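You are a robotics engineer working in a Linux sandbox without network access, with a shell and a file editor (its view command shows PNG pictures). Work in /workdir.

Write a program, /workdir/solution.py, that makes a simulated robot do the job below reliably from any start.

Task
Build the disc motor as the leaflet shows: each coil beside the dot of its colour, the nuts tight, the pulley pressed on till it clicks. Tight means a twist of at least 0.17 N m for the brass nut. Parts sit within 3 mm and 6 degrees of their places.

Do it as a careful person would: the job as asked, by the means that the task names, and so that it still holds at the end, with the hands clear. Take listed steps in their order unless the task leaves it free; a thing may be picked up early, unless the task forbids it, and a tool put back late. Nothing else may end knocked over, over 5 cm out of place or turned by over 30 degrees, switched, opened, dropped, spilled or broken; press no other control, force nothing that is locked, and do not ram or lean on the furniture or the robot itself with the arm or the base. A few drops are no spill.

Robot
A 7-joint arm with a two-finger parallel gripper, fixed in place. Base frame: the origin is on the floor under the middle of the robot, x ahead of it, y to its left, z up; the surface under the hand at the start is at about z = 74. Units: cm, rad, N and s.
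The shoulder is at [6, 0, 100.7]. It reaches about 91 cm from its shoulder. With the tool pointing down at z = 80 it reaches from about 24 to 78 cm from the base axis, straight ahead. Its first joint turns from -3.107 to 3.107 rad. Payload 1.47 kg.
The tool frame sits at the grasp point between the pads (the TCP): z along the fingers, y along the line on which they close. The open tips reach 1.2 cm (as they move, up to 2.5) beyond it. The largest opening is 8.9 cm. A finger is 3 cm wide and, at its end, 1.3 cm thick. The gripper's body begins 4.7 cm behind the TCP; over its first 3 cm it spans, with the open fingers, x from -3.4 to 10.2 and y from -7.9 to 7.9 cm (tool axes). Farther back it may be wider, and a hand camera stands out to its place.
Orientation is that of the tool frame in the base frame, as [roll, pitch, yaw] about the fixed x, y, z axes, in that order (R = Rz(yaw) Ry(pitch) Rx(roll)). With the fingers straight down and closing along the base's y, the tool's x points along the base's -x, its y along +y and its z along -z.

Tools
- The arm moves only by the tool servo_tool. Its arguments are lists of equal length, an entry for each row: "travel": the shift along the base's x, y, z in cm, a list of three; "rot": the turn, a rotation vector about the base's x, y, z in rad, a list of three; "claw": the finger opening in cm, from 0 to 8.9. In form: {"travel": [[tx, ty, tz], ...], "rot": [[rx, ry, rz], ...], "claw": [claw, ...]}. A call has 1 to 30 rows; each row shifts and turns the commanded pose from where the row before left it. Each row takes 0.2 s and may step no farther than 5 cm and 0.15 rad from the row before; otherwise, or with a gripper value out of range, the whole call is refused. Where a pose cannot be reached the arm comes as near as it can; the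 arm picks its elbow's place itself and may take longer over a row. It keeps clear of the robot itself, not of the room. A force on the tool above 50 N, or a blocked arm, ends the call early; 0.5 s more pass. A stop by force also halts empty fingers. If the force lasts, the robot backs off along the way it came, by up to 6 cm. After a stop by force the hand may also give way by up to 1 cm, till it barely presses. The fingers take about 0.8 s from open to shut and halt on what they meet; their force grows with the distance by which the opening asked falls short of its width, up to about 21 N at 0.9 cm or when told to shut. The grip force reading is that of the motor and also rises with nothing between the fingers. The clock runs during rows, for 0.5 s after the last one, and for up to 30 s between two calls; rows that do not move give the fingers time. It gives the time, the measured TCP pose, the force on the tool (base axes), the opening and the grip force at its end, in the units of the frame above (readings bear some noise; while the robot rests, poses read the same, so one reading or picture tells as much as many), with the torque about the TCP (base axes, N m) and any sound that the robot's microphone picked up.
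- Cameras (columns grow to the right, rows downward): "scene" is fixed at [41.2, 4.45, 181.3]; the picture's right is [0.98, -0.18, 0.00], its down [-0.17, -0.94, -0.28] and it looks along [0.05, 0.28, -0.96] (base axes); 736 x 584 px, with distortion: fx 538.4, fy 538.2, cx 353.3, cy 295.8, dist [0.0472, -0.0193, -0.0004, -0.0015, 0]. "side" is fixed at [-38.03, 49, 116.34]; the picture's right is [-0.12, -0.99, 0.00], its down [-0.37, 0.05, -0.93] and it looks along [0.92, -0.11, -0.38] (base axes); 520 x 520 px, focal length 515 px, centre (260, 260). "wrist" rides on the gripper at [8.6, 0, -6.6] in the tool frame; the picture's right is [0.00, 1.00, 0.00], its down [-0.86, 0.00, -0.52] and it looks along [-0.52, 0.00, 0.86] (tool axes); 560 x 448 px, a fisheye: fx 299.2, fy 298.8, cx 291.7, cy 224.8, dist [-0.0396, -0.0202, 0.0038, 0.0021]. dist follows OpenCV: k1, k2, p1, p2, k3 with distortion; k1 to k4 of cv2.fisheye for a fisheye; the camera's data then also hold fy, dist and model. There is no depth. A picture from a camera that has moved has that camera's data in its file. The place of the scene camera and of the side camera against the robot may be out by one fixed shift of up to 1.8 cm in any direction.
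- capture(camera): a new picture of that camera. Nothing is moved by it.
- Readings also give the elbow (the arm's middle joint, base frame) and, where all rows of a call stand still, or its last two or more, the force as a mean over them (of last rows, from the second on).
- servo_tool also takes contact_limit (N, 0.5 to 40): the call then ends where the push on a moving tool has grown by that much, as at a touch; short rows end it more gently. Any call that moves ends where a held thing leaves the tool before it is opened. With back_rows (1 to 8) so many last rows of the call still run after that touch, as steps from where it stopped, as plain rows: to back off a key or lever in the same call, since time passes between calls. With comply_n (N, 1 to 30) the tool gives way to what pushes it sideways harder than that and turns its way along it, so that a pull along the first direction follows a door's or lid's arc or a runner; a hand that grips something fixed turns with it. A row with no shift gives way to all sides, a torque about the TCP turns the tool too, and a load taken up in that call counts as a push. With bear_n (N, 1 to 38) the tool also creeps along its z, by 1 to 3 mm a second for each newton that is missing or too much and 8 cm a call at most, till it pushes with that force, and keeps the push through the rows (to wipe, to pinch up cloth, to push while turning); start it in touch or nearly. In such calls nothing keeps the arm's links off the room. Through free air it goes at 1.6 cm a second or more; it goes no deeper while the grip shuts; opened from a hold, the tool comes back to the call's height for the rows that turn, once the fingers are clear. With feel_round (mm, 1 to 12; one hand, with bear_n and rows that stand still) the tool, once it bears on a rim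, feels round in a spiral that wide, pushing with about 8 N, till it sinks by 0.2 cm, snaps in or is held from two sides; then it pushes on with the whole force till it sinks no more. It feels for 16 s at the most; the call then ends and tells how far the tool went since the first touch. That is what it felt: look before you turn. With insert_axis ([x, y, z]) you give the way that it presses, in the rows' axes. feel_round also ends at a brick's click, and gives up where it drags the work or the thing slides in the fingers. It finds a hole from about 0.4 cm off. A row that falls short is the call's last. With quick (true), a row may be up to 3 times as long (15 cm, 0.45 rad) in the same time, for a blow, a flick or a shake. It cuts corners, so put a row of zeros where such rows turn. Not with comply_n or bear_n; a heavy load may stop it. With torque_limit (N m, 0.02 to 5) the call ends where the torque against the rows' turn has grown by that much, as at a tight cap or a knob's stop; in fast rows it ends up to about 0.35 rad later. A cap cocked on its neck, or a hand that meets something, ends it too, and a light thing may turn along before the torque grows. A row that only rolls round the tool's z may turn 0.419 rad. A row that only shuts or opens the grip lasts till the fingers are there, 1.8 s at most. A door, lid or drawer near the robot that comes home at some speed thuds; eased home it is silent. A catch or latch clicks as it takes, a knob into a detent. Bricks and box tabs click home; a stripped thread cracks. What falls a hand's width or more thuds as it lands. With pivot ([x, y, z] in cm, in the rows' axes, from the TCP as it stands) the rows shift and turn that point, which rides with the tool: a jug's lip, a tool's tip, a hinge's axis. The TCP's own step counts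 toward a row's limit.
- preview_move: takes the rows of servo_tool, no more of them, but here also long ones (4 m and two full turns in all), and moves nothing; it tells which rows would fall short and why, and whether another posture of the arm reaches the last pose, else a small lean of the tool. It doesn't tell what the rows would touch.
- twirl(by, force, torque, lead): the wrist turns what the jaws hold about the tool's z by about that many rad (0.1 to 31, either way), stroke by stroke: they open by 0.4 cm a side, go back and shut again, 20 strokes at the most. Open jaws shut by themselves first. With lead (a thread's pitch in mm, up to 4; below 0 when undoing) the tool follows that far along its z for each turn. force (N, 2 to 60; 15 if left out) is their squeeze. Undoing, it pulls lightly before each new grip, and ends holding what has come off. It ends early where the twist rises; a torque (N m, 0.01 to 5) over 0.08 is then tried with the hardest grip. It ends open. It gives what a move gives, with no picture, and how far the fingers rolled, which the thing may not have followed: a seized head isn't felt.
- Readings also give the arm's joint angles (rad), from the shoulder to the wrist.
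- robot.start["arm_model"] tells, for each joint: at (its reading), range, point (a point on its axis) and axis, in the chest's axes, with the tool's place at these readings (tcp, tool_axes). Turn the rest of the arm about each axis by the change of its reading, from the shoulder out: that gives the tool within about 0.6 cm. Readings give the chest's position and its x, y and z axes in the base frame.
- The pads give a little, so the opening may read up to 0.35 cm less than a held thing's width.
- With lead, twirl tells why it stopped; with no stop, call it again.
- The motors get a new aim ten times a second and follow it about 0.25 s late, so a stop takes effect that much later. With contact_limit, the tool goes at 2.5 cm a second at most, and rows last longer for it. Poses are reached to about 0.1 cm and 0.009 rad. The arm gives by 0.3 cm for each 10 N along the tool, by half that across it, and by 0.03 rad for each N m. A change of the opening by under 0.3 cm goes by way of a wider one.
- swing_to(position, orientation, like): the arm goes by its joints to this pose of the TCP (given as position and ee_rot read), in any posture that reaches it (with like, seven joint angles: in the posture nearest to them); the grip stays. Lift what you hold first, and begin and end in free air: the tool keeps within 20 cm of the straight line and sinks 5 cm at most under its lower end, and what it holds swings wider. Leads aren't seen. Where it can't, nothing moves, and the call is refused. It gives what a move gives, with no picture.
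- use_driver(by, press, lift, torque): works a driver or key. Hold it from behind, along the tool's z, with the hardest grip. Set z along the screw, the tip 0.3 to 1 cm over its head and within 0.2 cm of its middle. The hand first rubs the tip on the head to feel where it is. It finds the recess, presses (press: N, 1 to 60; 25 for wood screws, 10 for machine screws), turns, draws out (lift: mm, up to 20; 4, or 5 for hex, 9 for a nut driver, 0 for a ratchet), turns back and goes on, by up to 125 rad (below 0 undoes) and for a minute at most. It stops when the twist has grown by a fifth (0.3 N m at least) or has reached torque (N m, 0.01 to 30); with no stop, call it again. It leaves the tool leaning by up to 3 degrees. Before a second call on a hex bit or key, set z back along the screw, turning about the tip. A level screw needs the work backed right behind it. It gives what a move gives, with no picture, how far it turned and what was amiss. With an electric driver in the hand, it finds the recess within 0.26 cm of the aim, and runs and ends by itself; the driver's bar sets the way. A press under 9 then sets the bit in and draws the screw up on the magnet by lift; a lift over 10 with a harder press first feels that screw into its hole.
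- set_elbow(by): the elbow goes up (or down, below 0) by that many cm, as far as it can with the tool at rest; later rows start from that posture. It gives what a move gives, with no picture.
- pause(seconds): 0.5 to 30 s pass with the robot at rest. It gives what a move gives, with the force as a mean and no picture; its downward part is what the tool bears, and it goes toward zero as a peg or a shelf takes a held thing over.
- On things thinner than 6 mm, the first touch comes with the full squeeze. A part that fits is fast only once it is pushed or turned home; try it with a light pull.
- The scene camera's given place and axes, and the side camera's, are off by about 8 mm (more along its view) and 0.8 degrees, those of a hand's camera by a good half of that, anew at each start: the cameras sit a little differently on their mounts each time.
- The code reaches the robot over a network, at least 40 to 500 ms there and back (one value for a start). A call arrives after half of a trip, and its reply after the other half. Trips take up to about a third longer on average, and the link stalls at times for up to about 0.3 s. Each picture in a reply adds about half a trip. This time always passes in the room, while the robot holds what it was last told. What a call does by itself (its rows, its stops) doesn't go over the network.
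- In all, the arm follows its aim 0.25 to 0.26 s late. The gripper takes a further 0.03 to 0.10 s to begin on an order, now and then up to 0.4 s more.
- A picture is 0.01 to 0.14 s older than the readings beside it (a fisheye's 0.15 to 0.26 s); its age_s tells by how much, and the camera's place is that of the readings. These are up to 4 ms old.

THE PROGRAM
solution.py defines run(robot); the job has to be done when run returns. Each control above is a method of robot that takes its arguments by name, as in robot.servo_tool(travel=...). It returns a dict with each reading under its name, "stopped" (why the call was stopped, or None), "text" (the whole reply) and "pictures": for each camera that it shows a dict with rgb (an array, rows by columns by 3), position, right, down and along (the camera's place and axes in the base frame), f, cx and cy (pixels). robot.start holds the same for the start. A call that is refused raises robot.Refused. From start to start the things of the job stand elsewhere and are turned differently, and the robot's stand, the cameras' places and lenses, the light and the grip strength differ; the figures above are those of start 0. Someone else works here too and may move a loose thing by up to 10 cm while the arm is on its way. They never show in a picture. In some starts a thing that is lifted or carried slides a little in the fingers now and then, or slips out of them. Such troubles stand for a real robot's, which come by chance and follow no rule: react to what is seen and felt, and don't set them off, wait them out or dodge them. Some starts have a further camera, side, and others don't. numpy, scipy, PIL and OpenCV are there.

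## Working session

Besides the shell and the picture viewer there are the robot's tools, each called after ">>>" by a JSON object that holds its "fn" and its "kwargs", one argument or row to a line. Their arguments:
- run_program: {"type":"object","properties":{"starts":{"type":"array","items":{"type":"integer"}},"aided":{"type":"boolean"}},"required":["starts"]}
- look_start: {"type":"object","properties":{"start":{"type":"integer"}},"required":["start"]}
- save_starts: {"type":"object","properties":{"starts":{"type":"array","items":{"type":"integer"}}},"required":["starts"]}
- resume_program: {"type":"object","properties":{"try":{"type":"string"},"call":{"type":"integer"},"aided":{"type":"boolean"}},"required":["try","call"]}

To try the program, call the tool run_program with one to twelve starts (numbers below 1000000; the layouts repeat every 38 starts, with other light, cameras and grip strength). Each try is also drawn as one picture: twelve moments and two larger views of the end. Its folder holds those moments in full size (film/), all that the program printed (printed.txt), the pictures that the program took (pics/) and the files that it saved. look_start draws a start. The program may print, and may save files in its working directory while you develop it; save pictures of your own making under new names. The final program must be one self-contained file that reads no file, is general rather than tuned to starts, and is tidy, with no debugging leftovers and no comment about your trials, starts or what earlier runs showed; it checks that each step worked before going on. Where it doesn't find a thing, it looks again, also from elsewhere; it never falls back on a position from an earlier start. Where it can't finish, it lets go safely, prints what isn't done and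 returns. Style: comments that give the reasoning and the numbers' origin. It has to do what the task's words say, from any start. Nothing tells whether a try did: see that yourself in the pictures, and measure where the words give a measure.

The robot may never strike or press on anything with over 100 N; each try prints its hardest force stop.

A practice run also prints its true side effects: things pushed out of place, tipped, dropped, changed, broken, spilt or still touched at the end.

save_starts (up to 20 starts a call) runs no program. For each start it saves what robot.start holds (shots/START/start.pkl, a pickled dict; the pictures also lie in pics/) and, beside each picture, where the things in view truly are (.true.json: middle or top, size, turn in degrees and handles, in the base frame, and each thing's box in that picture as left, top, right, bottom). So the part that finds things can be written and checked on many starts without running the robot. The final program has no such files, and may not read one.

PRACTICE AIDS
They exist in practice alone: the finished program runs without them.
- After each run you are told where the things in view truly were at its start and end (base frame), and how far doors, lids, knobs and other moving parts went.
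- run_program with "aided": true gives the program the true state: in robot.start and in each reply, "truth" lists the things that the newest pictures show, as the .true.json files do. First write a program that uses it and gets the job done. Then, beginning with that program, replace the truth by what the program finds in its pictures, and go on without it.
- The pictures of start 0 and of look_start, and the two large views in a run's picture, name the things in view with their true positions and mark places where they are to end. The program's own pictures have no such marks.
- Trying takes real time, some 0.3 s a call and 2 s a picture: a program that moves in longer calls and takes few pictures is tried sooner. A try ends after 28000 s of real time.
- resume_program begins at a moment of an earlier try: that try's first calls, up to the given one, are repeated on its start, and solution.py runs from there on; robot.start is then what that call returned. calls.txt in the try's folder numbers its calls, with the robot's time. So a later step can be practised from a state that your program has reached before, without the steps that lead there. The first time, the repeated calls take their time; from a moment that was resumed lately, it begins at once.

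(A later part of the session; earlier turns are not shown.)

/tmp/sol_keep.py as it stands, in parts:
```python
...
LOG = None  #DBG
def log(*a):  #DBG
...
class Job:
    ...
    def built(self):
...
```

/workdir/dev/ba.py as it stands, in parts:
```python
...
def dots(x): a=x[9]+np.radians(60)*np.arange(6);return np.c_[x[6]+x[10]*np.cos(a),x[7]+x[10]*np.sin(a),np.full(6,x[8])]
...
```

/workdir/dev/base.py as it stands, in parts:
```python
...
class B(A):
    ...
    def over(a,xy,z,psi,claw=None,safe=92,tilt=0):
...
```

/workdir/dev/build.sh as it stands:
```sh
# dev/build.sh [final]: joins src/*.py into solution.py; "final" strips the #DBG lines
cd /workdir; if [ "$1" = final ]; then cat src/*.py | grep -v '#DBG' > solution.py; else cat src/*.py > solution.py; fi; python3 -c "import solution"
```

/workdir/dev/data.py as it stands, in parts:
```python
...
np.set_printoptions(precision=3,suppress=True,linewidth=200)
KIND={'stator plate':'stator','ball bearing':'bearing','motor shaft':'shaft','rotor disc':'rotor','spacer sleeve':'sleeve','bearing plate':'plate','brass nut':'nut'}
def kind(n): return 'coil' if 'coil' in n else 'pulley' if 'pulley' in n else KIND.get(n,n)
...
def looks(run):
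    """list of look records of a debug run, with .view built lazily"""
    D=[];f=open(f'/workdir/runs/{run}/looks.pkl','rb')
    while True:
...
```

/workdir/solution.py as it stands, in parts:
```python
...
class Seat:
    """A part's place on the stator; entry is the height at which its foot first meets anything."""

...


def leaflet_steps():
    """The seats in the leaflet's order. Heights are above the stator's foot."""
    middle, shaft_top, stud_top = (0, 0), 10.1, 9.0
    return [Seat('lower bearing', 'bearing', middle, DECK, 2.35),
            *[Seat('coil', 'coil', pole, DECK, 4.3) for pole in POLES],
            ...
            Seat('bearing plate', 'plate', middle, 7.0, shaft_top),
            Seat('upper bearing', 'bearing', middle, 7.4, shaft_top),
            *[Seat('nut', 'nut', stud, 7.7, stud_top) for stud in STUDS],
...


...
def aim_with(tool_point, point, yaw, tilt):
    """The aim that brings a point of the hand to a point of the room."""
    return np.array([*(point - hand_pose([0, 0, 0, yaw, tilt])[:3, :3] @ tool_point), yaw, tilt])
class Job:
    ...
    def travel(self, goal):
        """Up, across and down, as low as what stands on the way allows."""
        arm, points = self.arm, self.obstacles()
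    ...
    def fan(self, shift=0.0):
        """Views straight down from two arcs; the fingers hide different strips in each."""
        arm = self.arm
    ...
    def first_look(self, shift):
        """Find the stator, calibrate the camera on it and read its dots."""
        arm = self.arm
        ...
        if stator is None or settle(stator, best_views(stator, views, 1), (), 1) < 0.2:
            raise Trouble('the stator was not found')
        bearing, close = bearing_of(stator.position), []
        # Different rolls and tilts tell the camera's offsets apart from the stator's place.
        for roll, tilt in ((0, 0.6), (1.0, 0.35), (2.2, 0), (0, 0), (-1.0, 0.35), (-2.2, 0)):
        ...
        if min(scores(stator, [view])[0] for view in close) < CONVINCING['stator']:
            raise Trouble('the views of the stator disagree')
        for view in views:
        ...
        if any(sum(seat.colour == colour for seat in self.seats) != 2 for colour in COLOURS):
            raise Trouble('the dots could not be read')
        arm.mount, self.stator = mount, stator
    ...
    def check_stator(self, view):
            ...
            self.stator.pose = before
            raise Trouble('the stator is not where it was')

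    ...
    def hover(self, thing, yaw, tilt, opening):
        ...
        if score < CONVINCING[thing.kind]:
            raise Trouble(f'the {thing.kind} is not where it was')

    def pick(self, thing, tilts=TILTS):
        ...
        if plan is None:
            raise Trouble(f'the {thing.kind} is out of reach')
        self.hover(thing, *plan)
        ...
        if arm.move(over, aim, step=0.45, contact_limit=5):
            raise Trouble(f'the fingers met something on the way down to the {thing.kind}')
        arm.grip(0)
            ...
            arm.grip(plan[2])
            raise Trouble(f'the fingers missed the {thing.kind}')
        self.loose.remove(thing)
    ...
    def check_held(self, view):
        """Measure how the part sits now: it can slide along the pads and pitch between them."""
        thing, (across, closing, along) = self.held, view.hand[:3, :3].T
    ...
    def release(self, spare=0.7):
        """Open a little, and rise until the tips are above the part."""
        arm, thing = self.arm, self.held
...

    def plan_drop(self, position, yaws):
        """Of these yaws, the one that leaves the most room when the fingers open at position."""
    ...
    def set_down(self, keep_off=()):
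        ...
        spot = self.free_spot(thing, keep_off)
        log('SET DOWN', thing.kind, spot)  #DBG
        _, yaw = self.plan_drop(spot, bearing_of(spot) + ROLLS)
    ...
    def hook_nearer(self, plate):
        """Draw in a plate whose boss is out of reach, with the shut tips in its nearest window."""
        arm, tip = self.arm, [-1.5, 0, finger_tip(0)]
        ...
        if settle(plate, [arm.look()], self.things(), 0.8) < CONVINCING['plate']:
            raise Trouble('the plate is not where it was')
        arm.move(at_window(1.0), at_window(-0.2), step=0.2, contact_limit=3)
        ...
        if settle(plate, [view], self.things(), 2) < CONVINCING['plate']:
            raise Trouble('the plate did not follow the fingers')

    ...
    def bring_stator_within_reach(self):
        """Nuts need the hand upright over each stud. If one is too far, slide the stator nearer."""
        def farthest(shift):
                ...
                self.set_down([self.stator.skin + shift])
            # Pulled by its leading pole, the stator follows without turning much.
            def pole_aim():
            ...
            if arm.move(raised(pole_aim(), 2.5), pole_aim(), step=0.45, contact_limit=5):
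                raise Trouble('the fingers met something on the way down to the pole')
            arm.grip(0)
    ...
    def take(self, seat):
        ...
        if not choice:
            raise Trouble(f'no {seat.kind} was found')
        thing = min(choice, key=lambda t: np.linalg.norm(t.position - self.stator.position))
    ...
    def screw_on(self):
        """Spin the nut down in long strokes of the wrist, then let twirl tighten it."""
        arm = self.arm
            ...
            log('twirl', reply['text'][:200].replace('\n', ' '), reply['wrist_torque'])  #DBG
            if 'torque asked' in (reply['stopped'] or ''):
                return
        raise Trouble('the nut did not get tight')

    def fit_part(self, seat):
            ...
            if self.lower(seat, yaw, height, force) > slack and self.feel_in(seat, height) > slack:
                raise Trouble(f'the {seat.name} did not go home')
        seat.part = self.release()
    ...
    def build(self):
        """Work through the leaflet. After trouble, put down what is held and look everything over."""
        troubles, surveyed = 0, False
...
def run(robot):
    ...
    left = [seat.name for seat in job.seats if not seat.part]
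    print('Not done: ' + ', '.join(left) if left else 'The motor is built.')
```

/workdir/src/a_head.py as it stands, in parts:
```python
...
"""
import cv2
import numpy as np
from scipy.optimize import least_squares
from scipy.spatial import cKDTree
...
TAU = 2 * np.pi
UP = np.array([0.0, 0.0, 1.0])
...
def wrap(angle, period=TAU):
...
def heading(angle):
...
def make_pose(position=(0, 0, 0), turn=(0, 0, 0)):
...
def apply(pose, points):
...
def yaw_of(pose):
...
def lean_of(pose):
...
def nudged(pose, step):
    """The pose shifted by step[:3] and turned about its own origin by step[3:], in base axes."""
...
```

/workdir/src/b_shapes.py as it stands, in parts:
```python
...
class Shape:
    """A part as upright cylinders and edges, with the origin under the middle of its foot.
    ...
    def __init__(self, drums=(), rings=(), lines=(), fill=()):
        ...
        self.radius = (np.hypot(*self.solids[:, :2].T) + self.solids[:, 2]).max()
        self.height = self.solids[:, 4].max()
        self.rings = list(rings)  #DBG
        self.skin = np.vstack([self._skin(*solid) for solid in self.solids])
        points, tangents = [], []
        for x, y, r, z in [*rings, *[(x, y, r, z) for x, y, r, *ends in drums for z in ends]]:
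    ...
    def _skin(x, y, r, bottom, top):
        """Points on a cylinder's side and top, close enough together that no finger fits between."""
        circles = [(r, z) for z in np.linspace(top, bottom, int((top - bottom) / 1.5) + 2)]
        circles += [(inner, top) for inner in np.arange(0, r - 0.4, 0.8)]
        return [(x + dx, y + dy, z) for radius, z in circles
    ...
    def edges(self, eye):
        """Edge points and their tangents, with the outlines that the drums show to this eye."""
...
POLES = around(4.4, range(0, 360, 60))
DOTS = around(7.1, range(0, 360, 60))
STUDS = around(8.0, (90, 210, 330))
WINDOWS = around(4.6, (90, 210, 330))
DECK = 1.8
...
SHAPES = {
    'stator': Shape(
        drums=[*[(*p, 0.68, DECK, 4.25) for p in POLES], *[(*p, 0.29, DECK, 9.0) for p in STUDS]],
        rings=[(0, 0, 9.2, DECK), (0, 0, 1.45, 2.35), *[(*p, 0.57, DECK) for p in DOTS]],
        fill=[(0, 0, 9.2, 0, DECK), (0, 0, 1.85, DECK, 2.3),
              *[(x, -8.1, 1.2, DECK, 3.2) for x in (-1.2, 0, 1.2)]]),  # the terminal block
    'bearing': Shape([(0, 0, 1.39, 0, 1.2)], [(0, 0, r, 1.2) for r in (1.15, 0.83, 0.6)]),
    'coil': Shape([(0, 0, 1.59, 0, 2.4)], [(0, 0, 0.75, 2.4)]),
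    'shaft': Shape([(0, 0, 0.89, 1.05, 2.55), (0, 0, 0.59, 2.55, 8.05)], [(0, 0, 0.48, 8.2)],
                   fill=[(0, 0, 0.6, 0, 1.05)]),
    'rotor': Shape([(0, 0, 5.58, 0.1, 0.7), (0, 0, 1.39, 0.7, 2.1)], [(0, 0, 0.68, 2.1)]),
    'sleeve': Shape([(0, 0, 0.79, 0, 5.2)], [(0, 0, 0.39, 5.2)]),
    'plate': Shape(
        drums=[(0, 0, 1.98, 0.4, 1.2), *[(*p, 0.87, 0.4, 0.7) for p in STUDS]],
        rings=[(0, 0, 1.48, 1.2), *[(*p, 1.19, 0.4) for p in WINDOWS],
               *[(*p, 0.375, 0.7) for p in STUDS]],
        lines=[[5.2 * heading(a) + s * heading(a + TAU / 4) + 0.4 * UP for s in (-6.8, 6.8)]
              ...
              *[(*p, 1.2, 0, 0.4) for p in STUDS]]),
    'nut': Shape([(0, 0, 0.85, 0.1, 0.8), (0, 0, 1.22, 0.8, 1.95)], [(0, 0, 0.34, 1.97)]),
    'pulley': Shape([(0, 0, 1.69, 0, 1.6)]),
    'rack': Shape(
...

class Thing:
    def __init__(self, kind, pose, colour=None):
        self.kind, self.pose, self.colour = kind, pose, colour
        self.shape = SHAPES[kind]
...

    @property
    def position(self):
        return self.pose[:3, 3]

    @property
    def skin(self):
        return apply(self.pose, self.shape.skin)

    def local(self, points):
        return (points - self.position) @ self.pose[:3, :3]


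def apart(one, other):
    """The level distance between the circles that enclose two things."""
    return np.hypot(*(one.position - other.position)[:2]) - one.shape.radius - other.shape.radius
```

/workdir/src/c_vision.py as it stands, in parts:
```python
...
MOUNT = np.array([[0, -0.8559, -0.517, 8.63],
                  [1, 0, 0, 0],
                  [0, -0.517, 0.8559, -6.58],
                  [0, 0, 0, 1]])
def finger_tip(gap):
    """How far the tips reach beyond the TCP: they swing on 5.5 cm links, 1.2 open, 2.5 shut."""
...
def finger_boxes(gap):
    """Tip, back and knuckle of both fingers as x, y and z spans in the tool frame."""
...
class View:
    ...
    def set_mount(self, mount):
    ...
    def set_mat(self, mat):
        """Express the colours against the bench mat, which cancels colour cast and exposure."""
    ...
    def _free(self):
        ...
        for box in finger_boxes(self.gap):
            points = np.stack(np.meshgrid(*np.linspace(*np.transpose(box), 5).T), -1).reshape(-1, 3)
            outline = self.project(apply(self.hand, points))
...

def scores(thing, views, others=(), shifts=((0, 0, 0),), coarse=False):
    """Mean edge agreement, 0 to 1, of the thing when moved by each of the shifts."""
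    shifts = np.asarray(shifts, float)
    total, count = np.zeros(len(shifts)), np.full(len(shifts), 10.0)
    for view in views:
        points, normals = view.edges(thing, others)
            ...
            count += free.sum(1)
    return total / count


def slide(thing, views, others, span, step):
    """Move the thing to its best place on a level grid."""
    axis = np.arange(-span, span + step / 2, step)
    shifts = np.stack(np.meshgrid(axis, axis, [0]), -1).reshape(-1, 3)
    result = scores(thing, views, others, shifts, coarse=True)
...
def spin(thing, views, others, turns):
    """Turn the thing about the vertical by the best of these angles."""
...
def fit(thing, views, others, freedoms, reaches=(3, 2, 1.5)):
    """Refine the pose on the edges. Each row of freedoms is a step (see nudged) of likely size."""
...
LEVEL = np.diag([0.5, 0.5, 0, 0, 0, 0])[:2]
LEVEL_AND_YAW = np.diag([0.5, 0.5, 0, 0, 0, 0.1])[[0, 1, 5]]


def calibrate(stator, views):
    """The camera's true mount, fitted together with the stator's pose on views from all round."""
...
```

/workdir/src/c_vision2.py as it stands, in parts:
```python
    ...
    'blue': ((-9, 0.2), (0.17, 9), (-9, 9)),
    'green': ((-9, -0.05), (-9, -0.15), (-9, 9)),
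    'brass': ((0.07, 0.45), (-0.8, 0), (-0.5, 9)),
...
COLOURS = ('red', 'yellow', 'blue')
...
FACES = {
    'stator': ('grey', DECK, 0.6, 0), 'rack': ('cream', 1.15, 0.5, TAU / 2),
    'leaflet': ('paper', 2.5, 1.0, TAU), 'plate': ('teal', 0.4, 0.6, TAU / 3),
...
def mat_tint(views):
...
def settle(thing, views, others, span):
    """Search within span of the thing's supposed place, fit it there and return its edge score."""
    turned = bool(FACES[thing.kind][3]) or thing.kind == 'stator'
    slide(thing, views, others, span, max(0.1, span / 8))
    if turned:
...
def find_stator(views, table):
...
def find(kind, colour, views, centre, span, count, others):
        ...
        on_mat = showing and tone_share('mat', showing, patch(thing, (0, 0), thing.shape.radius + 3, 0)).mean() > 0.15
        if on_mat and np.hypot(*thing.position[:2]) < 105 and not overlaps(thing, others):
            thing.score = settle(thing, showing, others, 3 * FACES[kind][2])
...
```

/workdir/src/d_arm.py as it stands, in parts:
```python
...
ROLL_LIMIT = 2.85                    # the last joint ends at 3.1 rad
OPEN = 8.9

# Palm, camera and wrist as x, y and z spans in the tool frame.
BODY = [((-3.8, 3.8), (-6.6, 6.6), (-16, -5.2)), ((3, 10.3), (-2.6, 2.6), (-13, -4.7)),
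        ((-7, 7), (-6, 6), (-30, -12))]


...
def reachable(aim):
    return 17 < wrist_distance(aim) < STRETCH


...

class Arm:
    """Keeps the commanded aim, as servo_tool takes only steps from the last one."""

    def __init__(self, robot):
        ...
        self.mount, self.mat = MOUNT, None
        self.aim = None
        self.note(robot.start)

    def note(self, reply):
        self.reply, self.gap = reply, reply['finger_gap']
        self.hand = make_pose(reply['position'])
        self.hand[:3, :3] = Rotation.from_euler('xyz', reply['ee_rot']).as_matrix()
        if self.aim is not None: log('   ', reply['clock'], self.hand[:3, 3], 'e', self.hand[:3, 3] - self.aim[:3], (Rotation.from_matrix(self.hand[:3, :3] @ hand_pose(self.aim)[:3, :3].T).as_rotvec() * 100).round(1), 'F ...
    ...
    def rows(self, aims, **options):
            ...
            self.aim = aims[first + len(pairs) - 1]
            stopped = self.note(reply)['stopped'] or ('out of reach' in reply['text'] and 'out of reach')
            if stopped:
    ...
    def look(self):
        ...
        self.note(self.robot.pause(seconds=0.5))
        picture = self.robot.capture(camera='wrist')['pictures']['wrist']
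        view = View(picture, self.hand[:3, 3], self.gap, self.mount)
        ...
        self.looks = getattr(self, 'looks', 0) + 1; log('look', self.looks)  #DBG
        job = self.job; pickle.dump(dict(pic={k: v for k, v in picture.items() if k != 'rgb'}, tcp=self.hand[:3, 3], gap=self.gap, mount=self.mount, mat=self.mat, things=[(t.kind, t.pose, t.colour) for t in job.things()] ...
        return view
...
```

```bash
cd /workdir && python3 - <<'EOF'
def sub(p,pairs):
    s=open(p).read()
    for a,b in pairs:
        assert s.count(a)==1,(p,s.count(a),a)
        s=s.replace(a,b)
    open(p,'w').write(s)
sub('src/a_head.py',[('import cv2\n','from collections import namedtuple\n\nimport cv2\n')])
sub('src/b_shapes.py',[
("        self.height = self.solids[:, 4].max()\n","        self.height = self.solids[:, 4].max()\n        self.middle = self.height / 2 * UP\n        self.extent = np.hypot(self.radius, self.height / 2)\n"),
("""side and top, close enough together that no finger fits between.""","""side and ends, close enough together that no finger fits between."""),
("circles += [(inner, top) for inner in np.arange(0, r - 0.4, 0.8)]","circles += [(inner, z) for inner in np.arange(0, r - 0.4, 0.8) for z in (bottom, top)]"),
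("""Shape([(0, 0, 1.39, 0, 1.2)], [(0, 0, r, 1.2) for r in (1.15, 0.83, 0.6)])""","""Shape([(0, 0, 1.39, 0, 1.2)], [(0, 0, r, z) for r in (1.15, 0.82, 0.62) for z in (0, 1.2)])"""),
("""Shape([(0, 0, 1.59, 0, 2.4)], [(0, 0, 0.75, 2.4)])""","""Shape([(0, 0, 1.59, 0.05, 2.43)], [(0, 0, 0.76, z) for z in (0.05, 2.43)])"""),
("""[(0, 0, 0.89, 1.05, 2.55), (0, 0, 0.59, 2.55, 8.05)], [(0, 0, 0.48, 8.2)],
                   fill=[(0, 0, 0.6, 0, 1.05)]),""","""[(0, 0, 0.58, 0.05, 1.1), (0, 0, 0.89, 1.1, 2.68), (0, 0, 0.58, 2.68, 8.1)],
                   [(0, 0, 0.47, 8.24)]),"""),
("""[(0, 0, 5.58, 0.1, 0.7), (0, 0, 1.39, 0.7, 2.1)], [(0, 0, 0.68, 2.1)]""","""[(0, 0, 5.55, 0.05, 0.78), (0, 0, 1.38, 0.78, 2.15)], [(0, 0, 0.7, 2.15)]"""),
("""Shape([(0, 0, 0.79, 0, 5.2)], [(0, 0, 0.39, 5.2)])""","""Shape([(0, 0, 0.78, 0.05, 5.2)], [(0, 0, 0.41, z) for z in (0.05, 5.2)])"""),
("""drums=[(0, 0, 1.98, 0.4, 1.2), *[(*p, 0.87, 0.4, 0.7) for p in STUDS]],
        rings=[(0, 0, 1.48, 1.2), *[(*p, 1.19, 0.4) for p in WINDOWS],
               *[(*p, 0.375, 0.7) for p in STUDS]],""","""drums=[(0, 0, 1.99, 0.45, 1.28), *[(*p, 0.88, 0.45, 0.73) for p in STUDS]],
        rings=[(0, 0, 1.49, 1.22), *[(*p, 1.19, 0.42) for p in WINDOWS],
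               *[(*p, 0.38, 0.73) for p in STUDS]],"""),
("""Shape([(0, 0, 0.85, 0.1, 0.8), (0, 0, 1.22, 0.8, 1.95)], [(0, 0, 0.34, 1.97)])""","""Shape([(0, 0, 0.78, 0.03, 0.86), (0, 0, 1.22, 0.86, 1.99)], [(0, 0, 0.34, z) for z in (0.03, 1.99)])"""),
("""Shape([(0, 0, 1.69, 0, 1.6)])""","""Shape([(0, 0, 1.69, 0.06, 1.59)], [(0, 0, 0.65, 0.06)])"""),
("""    @property
    def skin(self):
        return apply(self.pose, self.shape.skin)
""","""    @property
    def middle(self):
        return apply(self.pose, self.shape.middle)

    @property
    def skin(self):
        return apply(self.pose, self.shape.skin)

    @property
    def upright(self):
        return lean_of(self.pose) < 0.08

    def flipped(self):
        return Thing(self.kind, self.pose @ make_pose(2 * self.shape.middle, (np.pi, 0, 0)), self.colour)
"""),
("""

class Thing:""","""
TWO_ENDED = ('bearing', 'coil', 'sleeve')  # the same either way up


class Thing:"""),
])
sub('src/c_vision.py',[
('''def scores(thing, views, others=(), shifts=((0, 0, 0),), coarse=False):
    """Mean edge agreement, 0 to 1, of the thing when moved by each of the shifts."""
    shifts = np.asarray(shifts, float)
    total, count = np.zeros(len(shifts)), np.full(len(shifts), 10.0)
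''','''def tally(thing, views, others, shifts, coarse):
    """Summed edge agreement and number of edge points in view, for each shift of the thing."""
    shifts = np.asarray(shifts, float)
    total, count = np.zeros((2, len(shifts)))
'''),
('''    return total / count
''','''    return total, count


def scores(thing, views, others=(), shifts=((0, 0, 0),), coarse=False):
    """Mean edge agreement, 0 to 1. Ten blank points are added so that a few lucky ones don't count."""
    total, count = tally(thing, views, others, shifts, coarse)
    return total / (count + 10)


def evidence(thing, views, others, shifts=((0, 0, 0),), coarse=False):
    """Agreement beyond chance. Unlike the mean it grows with each further edge that is explained."""
    total, count = tally(thing, views, others, shifts, coarse)
    return total - (0.08 if coarse else 0.2) * count


def lattice(*axes):
    return np.stack(np.meshgrid(*axes), -1).reshape(-1, len(axes))
'''),
("shifts = np.stack(np.meshgrid(axis, axis, [0]), -1).reshape(-1, 3)","shifts = lattice(axis, axis, [0])"),
("points = np.stack(np.meshgrid(*np.linspace(*np.transpose(box), 5).T), -1).reshape(-1, 3)","points = lattice(*np.linspace(*np.transpose(box), 5).T)"),
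("LEVEL_AND_YAW = np.diag([0.5, 0.5, 0, 0, 0, 0.1])[[0, 1, 5]]\n","LEVEL_AND_YAW = np.diag([0.5, 0.5, 0, 0, 0, 0.1])[[0, 1, 5]]\nANY_WAY = np.diag([0.5, 0.5, 0.5, 0.2, 0.2, 0.2])\n"),
])
sub('src/c_vision2.py',[
("    'green': (","    'copper': ((0.35, 9), (-9, -0.2), (-9, 9)),\n    'green': ("),
("    turned = bool(FACES[thing.kind][3]) or thing.kind == 'stator'\n","    turned = thing.shape.radius > 8\n"),
])
open('src/c_vision2.py','a').write('''

# ---------------------------------------------------------------- finding what has fallen

def own_tone(kind, colour, views, points):
    tones = (colour, 'copper') if colour else (FACES[kind][0],)
    return np.minimum(sum(tone_share(tone, views, points) for tone in tones), 1)


def peaks(places, strength, spacing, count):
    found, strength = [], strength.copy()
    while len(found) < count and strength.max() > 0.05:
        found.append((strength.max(), places.reshape(-1, 3)[strength.argmax()]))
        strength[np.linalg.norm(places - found[-1][1], axis=-1) < spacing] = 0
    return found


def unclaimed(places, things, margin):
    """1 for the places that lie outside all of the things."""
    result = np.ones(places.shape[:-1], np.float32)
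    for thing in things:
        near = np.hypot(*np.moveaxis(places - thing.position, -1, 0)[:2]) < thing.shape.radius + margin
        local = thing.local(places[near])
        x, y, r, bottom, top = thing.shape.solids.T[:, :, None]
        inside = ((np.hypot(local[:, 0] - x, local[:, 1] - y) < r + margin)
                  & (local[:, 2] > bottom - margin) & (local[:, 2] < top + margin))
        result[near] *= ~inside.any(0)
    return result


def spots_on_bench(kind, colour, views, centre, others, count):
    """Where something of this part's size covers the mat that none of the others accounts for."""
    shape, step = SHAPES[kind], 0.4
    axis = np.arange(-70, 70, step)
    places = (lattice(axis, axis, [min(shape.radius, shape.height / 2)]) + centre).reshape(len(axis), -1, 3)
    free = unclaimed(places, others, 0.6)
    covered = (1 - tone_share('mat', views, places)) ** 2 * free
    strength = cv2.GaussianBlur(covered * (1 + own_tone(kind, colour, views, places)) / 2,
                                (0, 0), 0.4 * shape.extent / step)
    reach = int((shape.extent + 3) / step)
    rim = np.hypot(*np.mgrid[-reach:reach + 1, -reach:reach + 1]) * step - shape.extent - 2
    rim = np.abs(rim) < 1
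    return peaks(places, strength - cv2.filter2D(covered, -1, rim / rim.sum()), 2 * shape.extent, count)


def spots_on_motor(kind, colour, views, stator, others, count):
    """Where all views show this part's tone, in free space on and round the stator."""
    shape, step = SHAPES[kind], 0.4
    axis = np.arange(-13, 13, step)
    places = (lattice(axis, axis, np.arange(0.4, 12, step)) + stator.position).reshape(len(axis), len(axis), -1, 3)
    share = own_tone(kind, colour, views, places) ** 3 * unclaimed(places, others, 0.3)
    return peaks(places, gaussian_filter(share, 0.4 * shape.extent / step), shape.extent, count)


def attitudes(kind, resting):
    """The ways a part may be tipped, 15 degrees apart; on the open bench it stands or lies flat."""
    widest = 3 if SHAPES[kind].radius > 5 else 6 if kind in TWO_ENDED else 12
    for steps in range(0, widest + 1, 6 if resting else 1):
        lean = steps * TAU / 24
        for way in np.linspace(0, TAU, int((36 if resting else 24) * np.sin(lean)) + 1, endpoint=False):
            for turn in np.arange(0, TAU / 3, 0.1) if kind == 'plate' else [0]:
                yield make_pose(turn=lean * heading(way)) @ make_pose(turn=turn * UP)


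def locate(kind, colour, centre, views, others, table):
    """The part near centre, in the attitude that explains the most edges."""
    shape = SHAPES[kind]
    room = cKDTree(np.vstack([other.skin for other in others])).query(centre)[0]
    resting = room > shape.extent + 0.5 and centre[2] < table + 3
    axis = np.arange(-1.2, 1.3, 0.2 if resting else 0.3)
    shifts = lattice(axis, axis, [0] if resting else axis[1:-1])
    tries = []
    for attitude in attitudes(kind, resting):
        thing = Thing(kind, make_pose(centre) @ attitude @ make_pose(-shape.middle), colour)
        gap = thing.skin[:, 2].min() - table
        thing.pose[2, 3] -= gap if resting or gap < 0 else 0
        result = evidence(thing, views, others, shifts, coarse=True)
        result[shifts[:, 2] < -max(gap, 0) - 0.2] = -np.inf
        thing.pose[:3, 3] += shifts[result.argmax()]
        tries.append((result.max(), thing))
    best = [thing for _, thing in sorted(tries, key=lambda pair: -pair[0])[:8]]
    best += [best[0].flipped()] * (kind in ('nut', 'pulley', 'shaft'))
    for thing in best:
        thing.score = fit(thing, views, others, ANY_WAY, (5, 3, 2, 1.5))
    thing = max(best, key=lambda thing: evidence(thing, views, others)[0])
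    log('locate', kind, centre, 'rest' * resting, [(round(t.score, 2), int(evidence(t, views, others)[0]), int(np.degrees(lean_of(t.pose)))) for t in best], thing.middle, thing.pose[:3, 2])  #DBG
    if kind in TWO_ENDED and thing.pose[2, 2] < 0:
        thing = thing.flipped()
    if lean_of(thing.pose) < 0.15 and abs(thing.position[2] - table) < 0.3:
        thing.pose = make_pose([*thing.position[:2], table], yaw_of(thing.pose) * UP)
    thing.score = fit(thing, views, others, LEVEL_AND_YAW, (1.5,))
    return thing
''')
sub('src/a_head.py',[('from scipy.optimize','from scipy.ndimage import gaussian_filter\nfrom scipy.optimize')])
sub('src/d_arm.py',[
('''# Palm, camera and wrist as x, y and z spans in the tool frame.
BODY = [((-3.8, 3.8), (-6.6, 6.6), (-16, -5.2)), ((3, 10.3), (-2.6, 2.6), (-13, -4.7)),
        ((-7, 7), (-6, 6), (-30, -12))]
''','''# Palm, camera, flange and wrist (offset to any side) as x, y and z spans in the tool frame.
BODY = [((-3.8, 3.8), (-6.6, 6.6), (-16, -5.2)), ((3, 10.3), (-2.6, 2.6), (-13, -4.7)),
        ((-7, 7), (-6, 6), (-30, -12)), ((-12, 12), (-12, 12), (-30, -20.5))]
# The tilts at which camera and wrist just clear the bench. They are a right angle apart, so a
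# lying part gripped at one of them stands at the other.
STEEPEST = (-0.55, 1.02)
'''),
('''    return 17 < wrist_distance(aim) < STRETCH
''','''    """Neither too far nor too near; and a steep tilt only roughly in the plane of the arm."""
    sideways = abs(aim[3] - bearing_of(aim)) > 1.3 and not -0.3 < aim[4] < 0.55
    return 17 < wrist_distance(aim) < STRETCH and upright_posture(aim)[5] > -1.5 and not sideways
'''),
('''

class Arm:''','''

def lowest(aim, boxes):
    """The height of the boxes' lowest corner."""
    return aim[2] + (np.array(boxes) * hand_pose(aim)[2, :3, None]).min(2).sum(1).min()


class Arm:'''),
("        self.aim = None\n","        self.aim = None\n        self.sounds = ''\n"),
("        self.reply, self.gap = reply, reply['finger_gap']\n","        self.reply, self.gap = reply, reply['finger_gap']\n        self.sounds += str(reply.get('heard') or '')\n"),
])
EOF
cat > src/e_job.py <<'EOF'


# ---------------------------------------------------------------- the job

# width: where the part is gripped. tips: height of the finger tips above its foot, which keeps
# them off whatever stands round its seat. span: the stretch of its axis that has this width.
Grip = namedtuple('Grip', 'width tips span')
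GRIPS = {'bearing': Grip(2.8, 0.65, (0.1, 1.1)), 'coil': Grip(3.2, 1.35, (0.1, 2.3)),
         'shaft': Grip(1.2, 6.1, (4.5, 7.0)), 'rotor': Grip(2.8, 1.0, (1.1, 2.1)),
         'sleeve': Grip(1.6, 3.2, (2.8, 4.8)), 'plate': Grip(4.0, 0.6, (0.65, 1.25)),
         'nut': Grip(2.5, 0.9, (0.9, 1.9)), 'pulley': Grip(3.4, 0.3, (0.1, 1.5))}
# A way to grip a part; plain if the hand is upright on an upright part, as most seats need it.
Plan = namedtuple('Plan', 'merit room aim width opening plain')

ROLLS = np.linspace(-ROLL_LIMIT, ROLL_LIMIT, 39)
STROKE, PITCH, THREAD = 5.4, 0.1, 8.3  # one turn of the wrist; the studs' pitch; where a nut bites


class Seat:
    """A part's place on the stator; entry is the height at which its foot first meets anything."""

    def __init__(self, name, kind, place, height, entry):
        self.name, self.kind, self.place, self.height, self.entry = name, kind, place, height, entry
        self.colour, self.done = None, False


def leaflet_steps():
    """The seats in the leaflet's order. Heights are above the stator's foot."""
    middle, shaft_top, stud_top = (0, 0), 10.1, 9.0
    return [Seat('lower bearing', 'bearing', middle, DECK, 2.35),
            *[Seat('coil', 'coil', pole, DECK, 4.3) for pole in POLES],
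            Seat('shaft', 'shaft', middle, 1.9, 3.0),
            Seat('rotor', 'rotor', middle, 4.55, shaft_top),
            *[Seat('sleeve', 'sleeve', stud, DECK, stud_top) for stud in STUDS],
            Seat('bearing plate', 'plate', middle, 7.0, shaft_top),
            Seat('upper bearing', 'bearing', middle, 7.4, shaft_top),
            *[Seat('nut', 'nut', stud, 7.7, stud_top) for stud in STUDS],
            Seat('pulley', 'pulley', middle, 8.9, shaft_top)]


def aim_with(tool_point, point, yaw, tilt):
    """The aim that brings a point of the hand to a point of the room."""
    return np.array([*(point - hand_pose([0, 0, 0, yaw, tilt])[:3, :3] @ tool_point), yaw, tilt])


def way_to_rest(axis):
    """For a held part with this axis (tool frame): the least lean at which the hand can put it
    down (upright, lying or on its head) and the hand's tilt for that."""
    if abs(axis[1]) > 0.7:  # held by its ends
        return TAU / 4, 0.0
    for lean in (0, TAU / 4, -TAU / 4, np.pi):
        tilt = wrap(np.arctan2(axis[0], -axis[2]) + lean)
        if STEEPEST[0] - 0.17 < tilt < STEEPEST[1] + 0.17:  # a lean of 0.12 rad rights itself
            return abs(lean), np.clip(tilt, STEEPEST[0] - 0.05, STEEPEST[1] + 0.05)


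def upright_plans(thing, points, rolls, tilts):
    """Grasps from above. A tilted hand reaches farther, but pinches with its fingers' low corners."""
    width, tips, _ = GRIPS[thing.kind]
    for tilt, roll in lattice(tilts, rolls):
        yaw, ahead = bearing_of(thing.position) + roll, max(0.4, 1.5 - 2.2 * tilt)
        height = tips if thing.kind == 'plate' else max(0.3, tips - ahead * np.tan(tilt))
        corner = thing.position - ahead * heading(yaw) + height * UP
        aim = aim_with([-1.5, 0, finger_tip(width)], corner, yaw, tilt)
        if reachable(aim) and reachable(raised(aim, 4)):
            for spare in (1.4, 0.7):
                room = clearance(aim, finger_boxes(width + spare) + BODY, points)
                merit = 4 * min(room, 0.4) + min(room, 1.5) + 0.4 * spare - 0.1 * abs(roll)
                yield Plan(merit - (1.5 + tilt) * (tilt > 0), room, aim, width, width + spare, tilt == 0)


def awkward_plans(thing, points, table):
    """Grasps of a fallen or hemmed-in part. The fingers close level, so they must close across
    its axis, or along it if it lies flat. Grasps that can bring it nearer to upright rank first."""
    shape, axis, bearing = thing.shape, thing.pose[:3, 2], bearing_of(thing.middle)
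    width, _, span = GRIPS[thing.kind]
    line = apply(thing.pose, np.outer(np.linspace(*span, 9), UP))
    along = np.arctan2(axis[1], axis[0]) - bearing
    rolls = ROLLS[1::3] if abs(axis[2]) > 0.99 else wrap(along + np.array([0, np.pi]))
    ways = [(roll, width, line) for roll in rolls]
    if abs(axis[2]) < 0.1 and shape.height < 6:
        ends = thing.middle + np.outer(np.linspace(-0.6, 0.6, 9), UP)
        ways += [(wrap(along + side), shape.height, ends) for side in (-TAU / 4, TAU / 4)]
    points = np.vstack([points, thing.skin])
    for (roll, width, line), tilt in product(ways, (*STEEPEST, -0.25, 0, 0.25, 0.5, 0.75)):
        yaw, tip, axes = bearing + roll, finger_tip(width), hand_pose([0, 0, 0, bearing + roll, tilt])[:3, :3]
        lean, last_tilt = way_to_rest(axis @ axes)
        progress = lean < lean_of(thing.pose) - 0.7
        last_up = hand_pose([0, 0, 0, 0, last_tilt])[2, :3]
        last_foot = ((thing.skin - line[4]) @ axes @ last_up).min()
        for x, depth in lattice(np.arange(-1.2, 1.3, 0.3), np.arange(0.2, 1.9, 0.2)):
            held = (line - line[4]) @ axes + [x, 0, tip - depth]
            cover = np.mean((np.abs(held[:, 0]) < 1.4) & (held[:, 2] < tip - 0.1)) * np.linalg.norm(line[8] - line[0])
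            aim = aim_with(held[4], line[4], yaw, tilt)
            # The fingers must clear the bench now, and again when the part is put down.
            if (abs(roll) > ROLL_LIMIT or cover < 0.4 or lowest(aim, finger_boxes(width)) < table + 0.12
                    or lowest([0, 0, 0, 0, last_tilt], finger_boxes(width)) < held[4] @ last_up + last_foot + 0.1
                    or lowest(aim, BODY) < table + 0.6 or not (reachable(aim) and reachable(raised(aim, 4)))):
                continue
            for spare in (1.4, 0.7):
                room = clearance(aim, finger_boxes(width + spare) + BODY, points)
                merit = (10 * min(room, 0.25) + min(room, 0.7) + min(cover, 1.2) + min(1.5 - abs(x), depth, 0.7)
                         + 1.5 * progress - 0.5 * (width != GRIPS[thing.kind].width) - 0.1 * abs(roll) - 0.3 * abs(tilt))
                yield Plan(merit, room, aim, width, width + spare, False)


class Job:
    def __init__(self, robot):
        self.arm = Arm(robot)
        self.arm.job = self  #DBG
        self.seats = leaflet_steps()
        self.stator = None
        self.fixtures, self.loose = [], []
        # The part in the hand, its pose in the hand's frame and the fingers' gap on it.
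        self.held = self.grasp = self.width = None
        self.bench = None  # an outline that is known to lie on the bench
        # The scene camera is pointed at the work, which tells where to look. Its axis is followed
        # down to the bench's given height.
        scene = robot.start['pictures']['scene']
        eye, along = np.array(scene['position']), np.array(scene['along'])
        self.facing = bearing_of(eye + along * (BENCH_HEIGHT - eye[2]) / along[2])

    @property
    def table(self):
        return self.stator.position[2]

    def seat_position(self, seat, height):
        return apply(self.stator.pose, [*seat.place, height])

    def seated(self, seat):
        return Thing(seat.kind, self.stator.pose @ make_pose([*seat.place, seat.height]), seat.colour)

    def motor(self):
        return [self.stator, *[self.seated(seat) for seat in self.seats if seat.done]]

    def things(self, but=None):
        return [thing for thing in (*self.motor(), *self.fixtures, *self.loose) if thing is not but]

    def obstacles(self, but=None):
        """Points on all that is in the way. The hand comes from above, so overhangs reach down."""
        overhangs = [part.skin - depth * UP for part in self.motor()[1:] if part.shape.radius > 5
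                     for depth in (1.5, 3.0)]
        return np.vstack([thing.skin for thing in self.things(but)] + overhangs)

    # ------------------------------------------------------------ moving about

    def travel(self, goal):
        """Up, across and down, as low as what stands on the way allows."""
        arm, points = self.arm, self.obstacles()
        boxes = finger_boxes(max(arm.claw, arm.gap)) + BODY
        if self.held:
            skin = apply(self.grasp, self.held.shape.skin)
            boxes.append(np.transpose([skin.min(0), skin.max(0)]))

        def clear(aim):
            return lowest(aim, boxes) > self.table + 1.0 and clearance(aim, boxes, points) > 1.0

        for z in np.arange(min(arm.aim[2], goal[2], 105), 106, 0.75):
            first, last = (within_reach(raised(aim, max(0, z - aim[2]))) for aim in (arm.aim, goal))
            if clear(first) and clear(last) and all(map(clear, path(first, last, 1.5))):
                break
        log('travel', goal, 'z', z)  #DBG
        if self.held and DROPS.get(self.step): self.drop_test(first, last)  #DBG
        # The servo cuts corners by what it covers in its 0.25 s lag, so the top gets a row of rest.
        stopped = arm.rows(path(arm.aim, first, 2.0) + [first] + path(first, last, 3.5))
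        if stopped in (None, 'out of reach'):
            arm.swing(last)  # on a long way the servo lets the elbow wander
            stopped = np.abs(goal - last).max() > 0.1 and arm.move(goal, step=1.5)
        if stopped:
            raise Trouble(f'the arm was stopped on its way ({stopped})')

    def drop_test(self, first, last):  #DBG
        arm = self.arm; share = DROPS[self.step].pop(0); way = path(first, last, 3.5); k = max(1, int(round(share * len(way))))  #DBG
        if share < 0: return  #DBG
        arm.rows(path(arm.aim, first, 2.0) + [first] + way[:k]); arm.claw = arm.gap + 1.5  #DBG
        arm.rows((way[k:k + 2] + [way[min(k + 1, len(way) - 1)]] * 4)[:4]); raise Trouble('TEST DROP')  #DBG

    def withdraw(self):
        """Straight up to above everything, the leaflet included, and open."""
        arm = self.arm
        if arm.aim is None:
            arm.note(arm.robot.servo_tool(travel=[[0, 0, max(0, 106 - arm.hand[2, 3]) / 8]] * 8,
                                          rot=[[0, 0, 0]] * 8, claw=[OPEN] * 8))
            return
        arm.move(within_reach(raised(arm.aim, max(0, 103 - arm.aim[2]))))
        arm.grip(OPEN)

    # ------------------------------------------------------------ looking over the bench

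    def fan(self, shift):
        """Views straight down from two arcs; the fingers hide different strips in each."""
        self.withdraw()
        # Beyond 1.9 rad the arm would meet the robot's own body.
        bearings = np.linspace(*np.clip(self.facing + shift + np.array([-1.3, 1.3]), -1.9, 1.9), 11)
        if bearing_of(self.arm.hand[:3, 3]) > self.facing:
            bearings = bearings[::-1]
        # 0.543 rad is the camera's own slant.
        views = self.arm.look_from([polar_aim(bearing, (60, 38)[i % 2], 103, bearing, 0.543)
                                    for i, bearing in enumerate(bearings)])
        if len(views) < 3:
            raise Trouble('the arm could not get over the bench')
        return views

    def views_round(self, point):
        """Close views from above and from three sides, well clear of all that is known."""
        views, boxes, points = [], finger_boxes(OPEN) + BODY, self.obstacles()
        self.arm.grip(OPEN)
        for roll, tilt in ((-2.0, 0), (0, 0), (0, 0.5), (2.0, 0)):
            aim = within_reach(aim_with([0, 0, 9], point, bearing_of(point) + roll, tilt))
            while clearance(aim, boxes, points) < 4:
                aim = within_reach(raised(aim, 1))
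            self.travel(aim)
            views.append(self.arm.look())
        return views

    def first_look(self, views):
        """Find the stator, calibrate the camera on it and read its dots."""
        arm = self.arm
        arm.mat = mat_tint(views)
        for view in views:
            view.set_mat(arm.mat)
        stator = find_stator(views, BENCH_HEIGHT)
        if stator is None or settle(stator, best_views(stator, views, 1), (), 1) < 0.2:
            raise Trouble('the stator was not found')
        # Different rolls and tilts tell the camera's offsets apart from the stator's place.
        aims = [aim_with([0, 0, 15], stator.position + DECK * UP, bearing_of(stator.position) + roll, tilt)
                for roll, tilt in ((0, 0.6), (1.0, 0.35), (2.2, 0), (0, 0), (-1.0, 0.35), (-2.2, 0))]
        aims = [within_reach(raised(aim, max(0, stator.position[2] + 17 - aim[2]))) for aim in aims]
        arm.swing(within_reach(raised(aims[0], 103 - aims[0][2])))
        close = arm.look_from(aims)
        mount = calibrate(stator, close + best_views(stator, views, 3))
        log('mount', (np.linalg.inv(MOUNT) @ mount)[:3, 3], stator.position, np.degrees(yaw_of(stator.pose)), [round(scores(stator, [v])[0], 2) for v in close])  #DBG
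        if len(close) < 4 or min(scores(stator, [view])[0] for view in close) < CONVINCING['stator']:
            raise Trouble('the views of the stator disagree')
        for view in views:
            view.set_mount(mount)
        for seat, dot in zip([seat for seat in self.seats if seat.kind == 'coil'], DOTS):
            points = patch(stator, dot, 0.25, DECK)
            seat.colour = max(COLOURS, key=lambda colour: tone_share(colour, close, points).mean())
        if any(sum(seat.colour == colour for seat in self.seats) != 2 for colour in COLOURS):
            raise Trouble('the dots could not be read')
        arm.mount, self.stator = mount, stator

    def follow_stator(self, views):
        """Find the stator again, which may have been pushed by up to 12 cm and turned."""
        if settle(self.stator, best_views(self.stator, views), self.motor()[1:], 0.6) > CONVINCING['stator']:
            return
        showing = best_views(self.stator, views, 3)
        guesses = [Thing('stator', nudged(self.stator.pose, [0, 0, 0, 0, 0, turn]))
                   for turn in np.linspace(-0.9, 0.9, 31)]
        self.stator = max(guesses, key=lambda guess: slide(guess, showing, (), 12, 0.4))
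        if settle(self.stator, best_views(self.stator, views), (), 0.6) < 0.15:
            raise Trouble('the stator was not found')

    def survey(self, attempt):
        """List afresh the parts that are still to be fitted. Later attempts look from other places."""
        last_seen = self.arm.hand[:3, 3]
        views = self.fan((0, 0.13, -0.13, 0.3, -0.3)[attempt % 5])
        if self.stator is None:
            self.first_look(views)
        else:
            self.follow_stator(views)
        centre = polar_aim(self.facing, 45, self.table, 0, 0)[:3]
        for kind in ('leaflet', 'rack'):
            if all(thing.kind != kind for thing in self.fixtures):
                self.fixtures += find(kind, None, views, centre, 80, 1, [self.stator])
        wanted = Counter((seat.kind, seat.colour) for seat in self.seats if not seat.done)
        known, self.loose = self.loose, []
        for kind, colour in sorted(wanted, key=lambda part: list(FACES).index(part[0])):
            self.loose += find(kind, colour, views, centre, 80, wanted[kind, colour], self.things())
        for t in self.things()[len(self.motor()):]: log('  ', t.kind, t.colour or '', t.position, t.score)  #DBG
        # From afar a fallen part can pass for a standing one, so newcomers get a closer look.
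        for thing in list(self.loose):
            if self.bench is None:
                trusted = thing.score > 1.2 * CONVINCING[thing.kind]
            else:
                trusted = any(old.kind == thing.kind and old.upright
                              and np.linalg.norm(old.position - thing.position) < 0.4 for old in known)
            if not trusted:
                self.loose.remove(thing)
                self.examine(thing.kind, thing.colour, thing.middle)
        if self.bench is None:
            self.bench = cv2.convexHull(np.float32([t.position[:2] for t in (self.stator, *self.loose)]))
        for kind, colour in (wanted - Counter((t.kind, t.colour) for t in self.loose)).elements():
            self.hunt(kind, colour, views, centre, last_seen)

    def examine(self, kind, colour, centre):
        """Look closely for a part near centre, however it lies, and list it if it is there."""
        views, others = self.views_round(centre), self.things()
        thing = locate(kind, colour, centre, views, others, self.table)
        twin = any(np.linalg.norm(thing.middle - other.middle) < 1 for other in others if other.kind == kind)
        log('EXAMINED', kind, thing.score, 'twin' * twin, thing.middle, 'lean', np.degrees(lean_of(thing.pose)))  #DBG
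        if twin or thing.score < CONVINCING[kind]:
            return None
        self.loose.append(thing)
        return thing

    def hunt(self, kind, colour, views, centre, last_seen):
        """A part that isn't standing on the bench has fallen over, or onto the motor."""
        spots = spots_on_bench(kind, colour, views, centre, self.things(), 8)
        spots = [(strength - 0.003 * np.linalg.norm(spot - last_seen), spot) for strength, spot in spots
                 if range_of(spot) < 90 and abs(bearing_of(spot)) < 1.9]
        spots = sorted(spots, key=lambda pair: -pair[0])[:3]
        log('HUNT', kind, colour, [(round(float(s), 2), p) for s, p in spots])  #DBG
        if spots and spots[0][0] > 0.1 and self.examine(kind, colour, spots.pop(0)[1]):
            return
        views = self.views_round(self.stator.position + 5 * UP)
        spots = spots_on_motor(kind, colour, views, self.stator, self.things(), 3) + spots
        log('HUNT motor', [(round(float(s), 2), p) for s, p in spots])  #DBG
        for _, spot in spots:
            if self.examine(kind, colour, spot):
                return

    def check_stator(self, view):
        before = self.stator.pose
        others = [*self.things(), *([self.held] if self.held else [])]
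        score = fit(self.stator, [view], others, LEVEL_AND_YAW)
        if score < CONVINCING['stator']:
            score = settle(self.stator, [view], others, 1.5)
        log('stator', score, self.stator.position - before[:3, 3], np.degrees(wrap(yaw_of(self.stator.pose) - yaw_of(before))))  #DBG
        if score < 0.2:
            self.stator.pose = before
            raise Trouble('the stator is not where it was')

    # ------------------------------------------------------------ picking up and setting down

    def plan_grasp(self, thing, rolls=ROLLS):
        points = self.obstacles(thing)
        points = points[np.hypot(*(points - thing.middle).T[:2]) < 35]
        plans = list(upright_plans(thing, points, rolls, (0, 0.2, 0.35, 0.5, 0.65, 0.8))) if thing.upright else []
        plan = max(plans, key=lambda plan: plan.merit, default=None)
        if not thing.upright or (plan and plan.room < 0.1):
            plans = list(awkward_plans(thing, points, self.table))
            if thing.kind in TWO_ENDED and lean_of(thing.pose) > 0.8:
                # Either end may become the foot; the hand's side of the part then decides.
                plans += awkward_plans(thing.flipped(), points, self.table)
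            other = max(plans, key=lambda plan: plan.merit, default=None)
            if plan is None or (other and other.room > plan.room + 0.1):
                plan = other
        log('plan', thing.kind, plan and [np.round(x, 2) for x in plan[:5]])  #DBG
        return plan

    def pick(self, thing, plan):
        """Grip the thing and measure how it sits in the hand."""
        arm = self.arm
        log('PICK', thing.kind, thing.colour, thing.position)  #DBG
        if plan is None:
            raise Trouble(f'the {thing.kind} is out of reach')
        rise = thing.skin[:, 2].max() - lowest(plan.aim, finger_boxes(plan.width))
        arm.claw = max(plan.opening, min(arm.claw, plan.opening + 1))
        self.travel(within_reach(raised(plan.aim, rise + 1.8)))
        arm.grip(plan.opening)
        # The thing may have been moved while the arm was on its way, so the last look is from close by.
        seen = Thing(thing.kind, thing.pose)
        score = settle(seen, [arm.look()], self.things(thing), 0.8)
        log('hover', thing.kind, score, seen.position - thing.position)  #DBG
        shift = seen.position - thing.position
        if score < CONVINCING[thing.kind] * (1 if thing.upright else 0.6):
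            self.loose.remove(thing)
            raise Trouble(f'the {thing.kind} is not where it was')
        aim = plan.aim
        if thing.upright and aim[4] >= 0:  # a grazing view would tell less than the earlier ones did
            aim, thing.pose = aim + [*shift, 0, 0], seen.pose
        if arm.move(raised(aim, rise + 0.8), aim, step=0.45, contact_limit=5) and arm.aim[2] > aim[2] + 0.25:
            self.loose.remove(thing)
            raise Trouble(f'the fingers met something on the way down to the {thing.kind}')
        arm.grip(0)
        self.loose.remove(thing)
        if abs(arm.gap - plan.width) > 0.35:
            arm.grip(plan.opening)
            raise Trouble(f'the fingers missed the {thing.kind}')
        view = arm.look()
        # The fingers have pushed it into their middle.
        closing = view.hand[:3, 1]
        thing.pose = make_pose(closing * (closing @ (view.hand[:3, 3] - thing.middle))) @ thing.pose
        before = thing.position.copy()  #DBG
        if thing.upright:
            score = settle(thing, [view], self.things(), 0.3)
        self.held, self.grasp, self.width = thing, np.linalg.inv(view.hand) @ thing.pose, arm.gap
        log('gripped', score, thing.position - before, 'in hand', self.grasp[:3, 3])  #DBG
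        if not thing.upright:
            self.check_held(view)
        if thing.kind in TWO_ENDED and way_to_rest(-self.grasp[:3, 2])[0] < way_to_rest(self.grasp[:3, 2])[0]:
            self.grasp = Thing(thing.kind, self.grasp).flipped().pose

    def check_grip(self):
        if self.arm.gap < self.width - 0.6:
            kind, self.held = self.held.kind, None
            raise Trouble(f'the {kind} slipped out of the fingers')

    def check_held(self, view):
        """Measure how the part sits now: it can slide along the pads and pitch between them."""
        self.check_grip()
        thing, (across, closing, along) = self.held, view.hand[:3, :3].T
        thing.pose, others = view.hand @ self.grasp, self.things()
        known = scores(thing, [view], others)[0]
        steps = lattice(np.linspace(-0.8, 0.8, 17), np.linspace(-0.8, 0.8, 17))
        shifts, pads = steps @ [across, along], apply(view.hand, [0, 0, finger_tip(self.width) - 0.5])
        tries = [(0, Thing(thing.kind, thing.pose))]
        for pitch in np.linspace(-0.3, 0.3, 13):
            guess = Thing(thing.kind, make_pose(pads, pitch * closing) @ make_pose(-pads) @ thing.pose)
            result = scores(guess, [view], others, shifts, coarse=True) - 0.05 * np.hypot(*steps.T)
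            guess.pose[:3, 3] += shifts[result.argmax()]
            tries.append((result.max() - 0.1 * abs(pitch), guess))
        freedoms = [[*0.1 * across, 0, 0, 0], [*0.1 * along, 0, 0, 0], [*0.03 * closing, 0, 0, 0],
                    [0, 0, 0, *0.05 * closing], [0, 0, 0, *0.05 * (thing.kind == 'plate') * UP]]
        guesses = [tries[0][1], max(tries, key=lambda pair: pair[0])[1]]
        near, far = (fit(guess, [view], others, freedoms) for guess in guesses)
        best = guesses[int(far > near + 0.05)]
        grasp = np.linalg.inv(view.hand) @ best.pose; log('held', thing.kind, known, near, far, grasp[:3, 3] - self.grasp[:3, 3], np.degrees(Rotation.from_matrix(grasp[:3, :3] @ self.grasp[:3, :3].T).as_rotvec()))  #DBG
        # One view tells distance less well than the bench did, so only a clear gain counts.
        if scores(best, [view], others)[0] > known + 0.12:
            thing.pose, self.grasp = best.pose, np.linalg.inv(view.hand) @ best.pose

    def aim_for(self, position, yaw):
        """The aim at which the held part rests on a surface at position, upright if it can."""
        shape, (lean, tilt) = self.held.shape, way_to_rest(self.grasp[:3, 2])
        height = shape.radius if lean == TAU / 4 else shape.height / 2
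        return aim_with(apply(self.grasp, shape.middle), position + height * UP, yaw, tilt)

    def release(self, spare):
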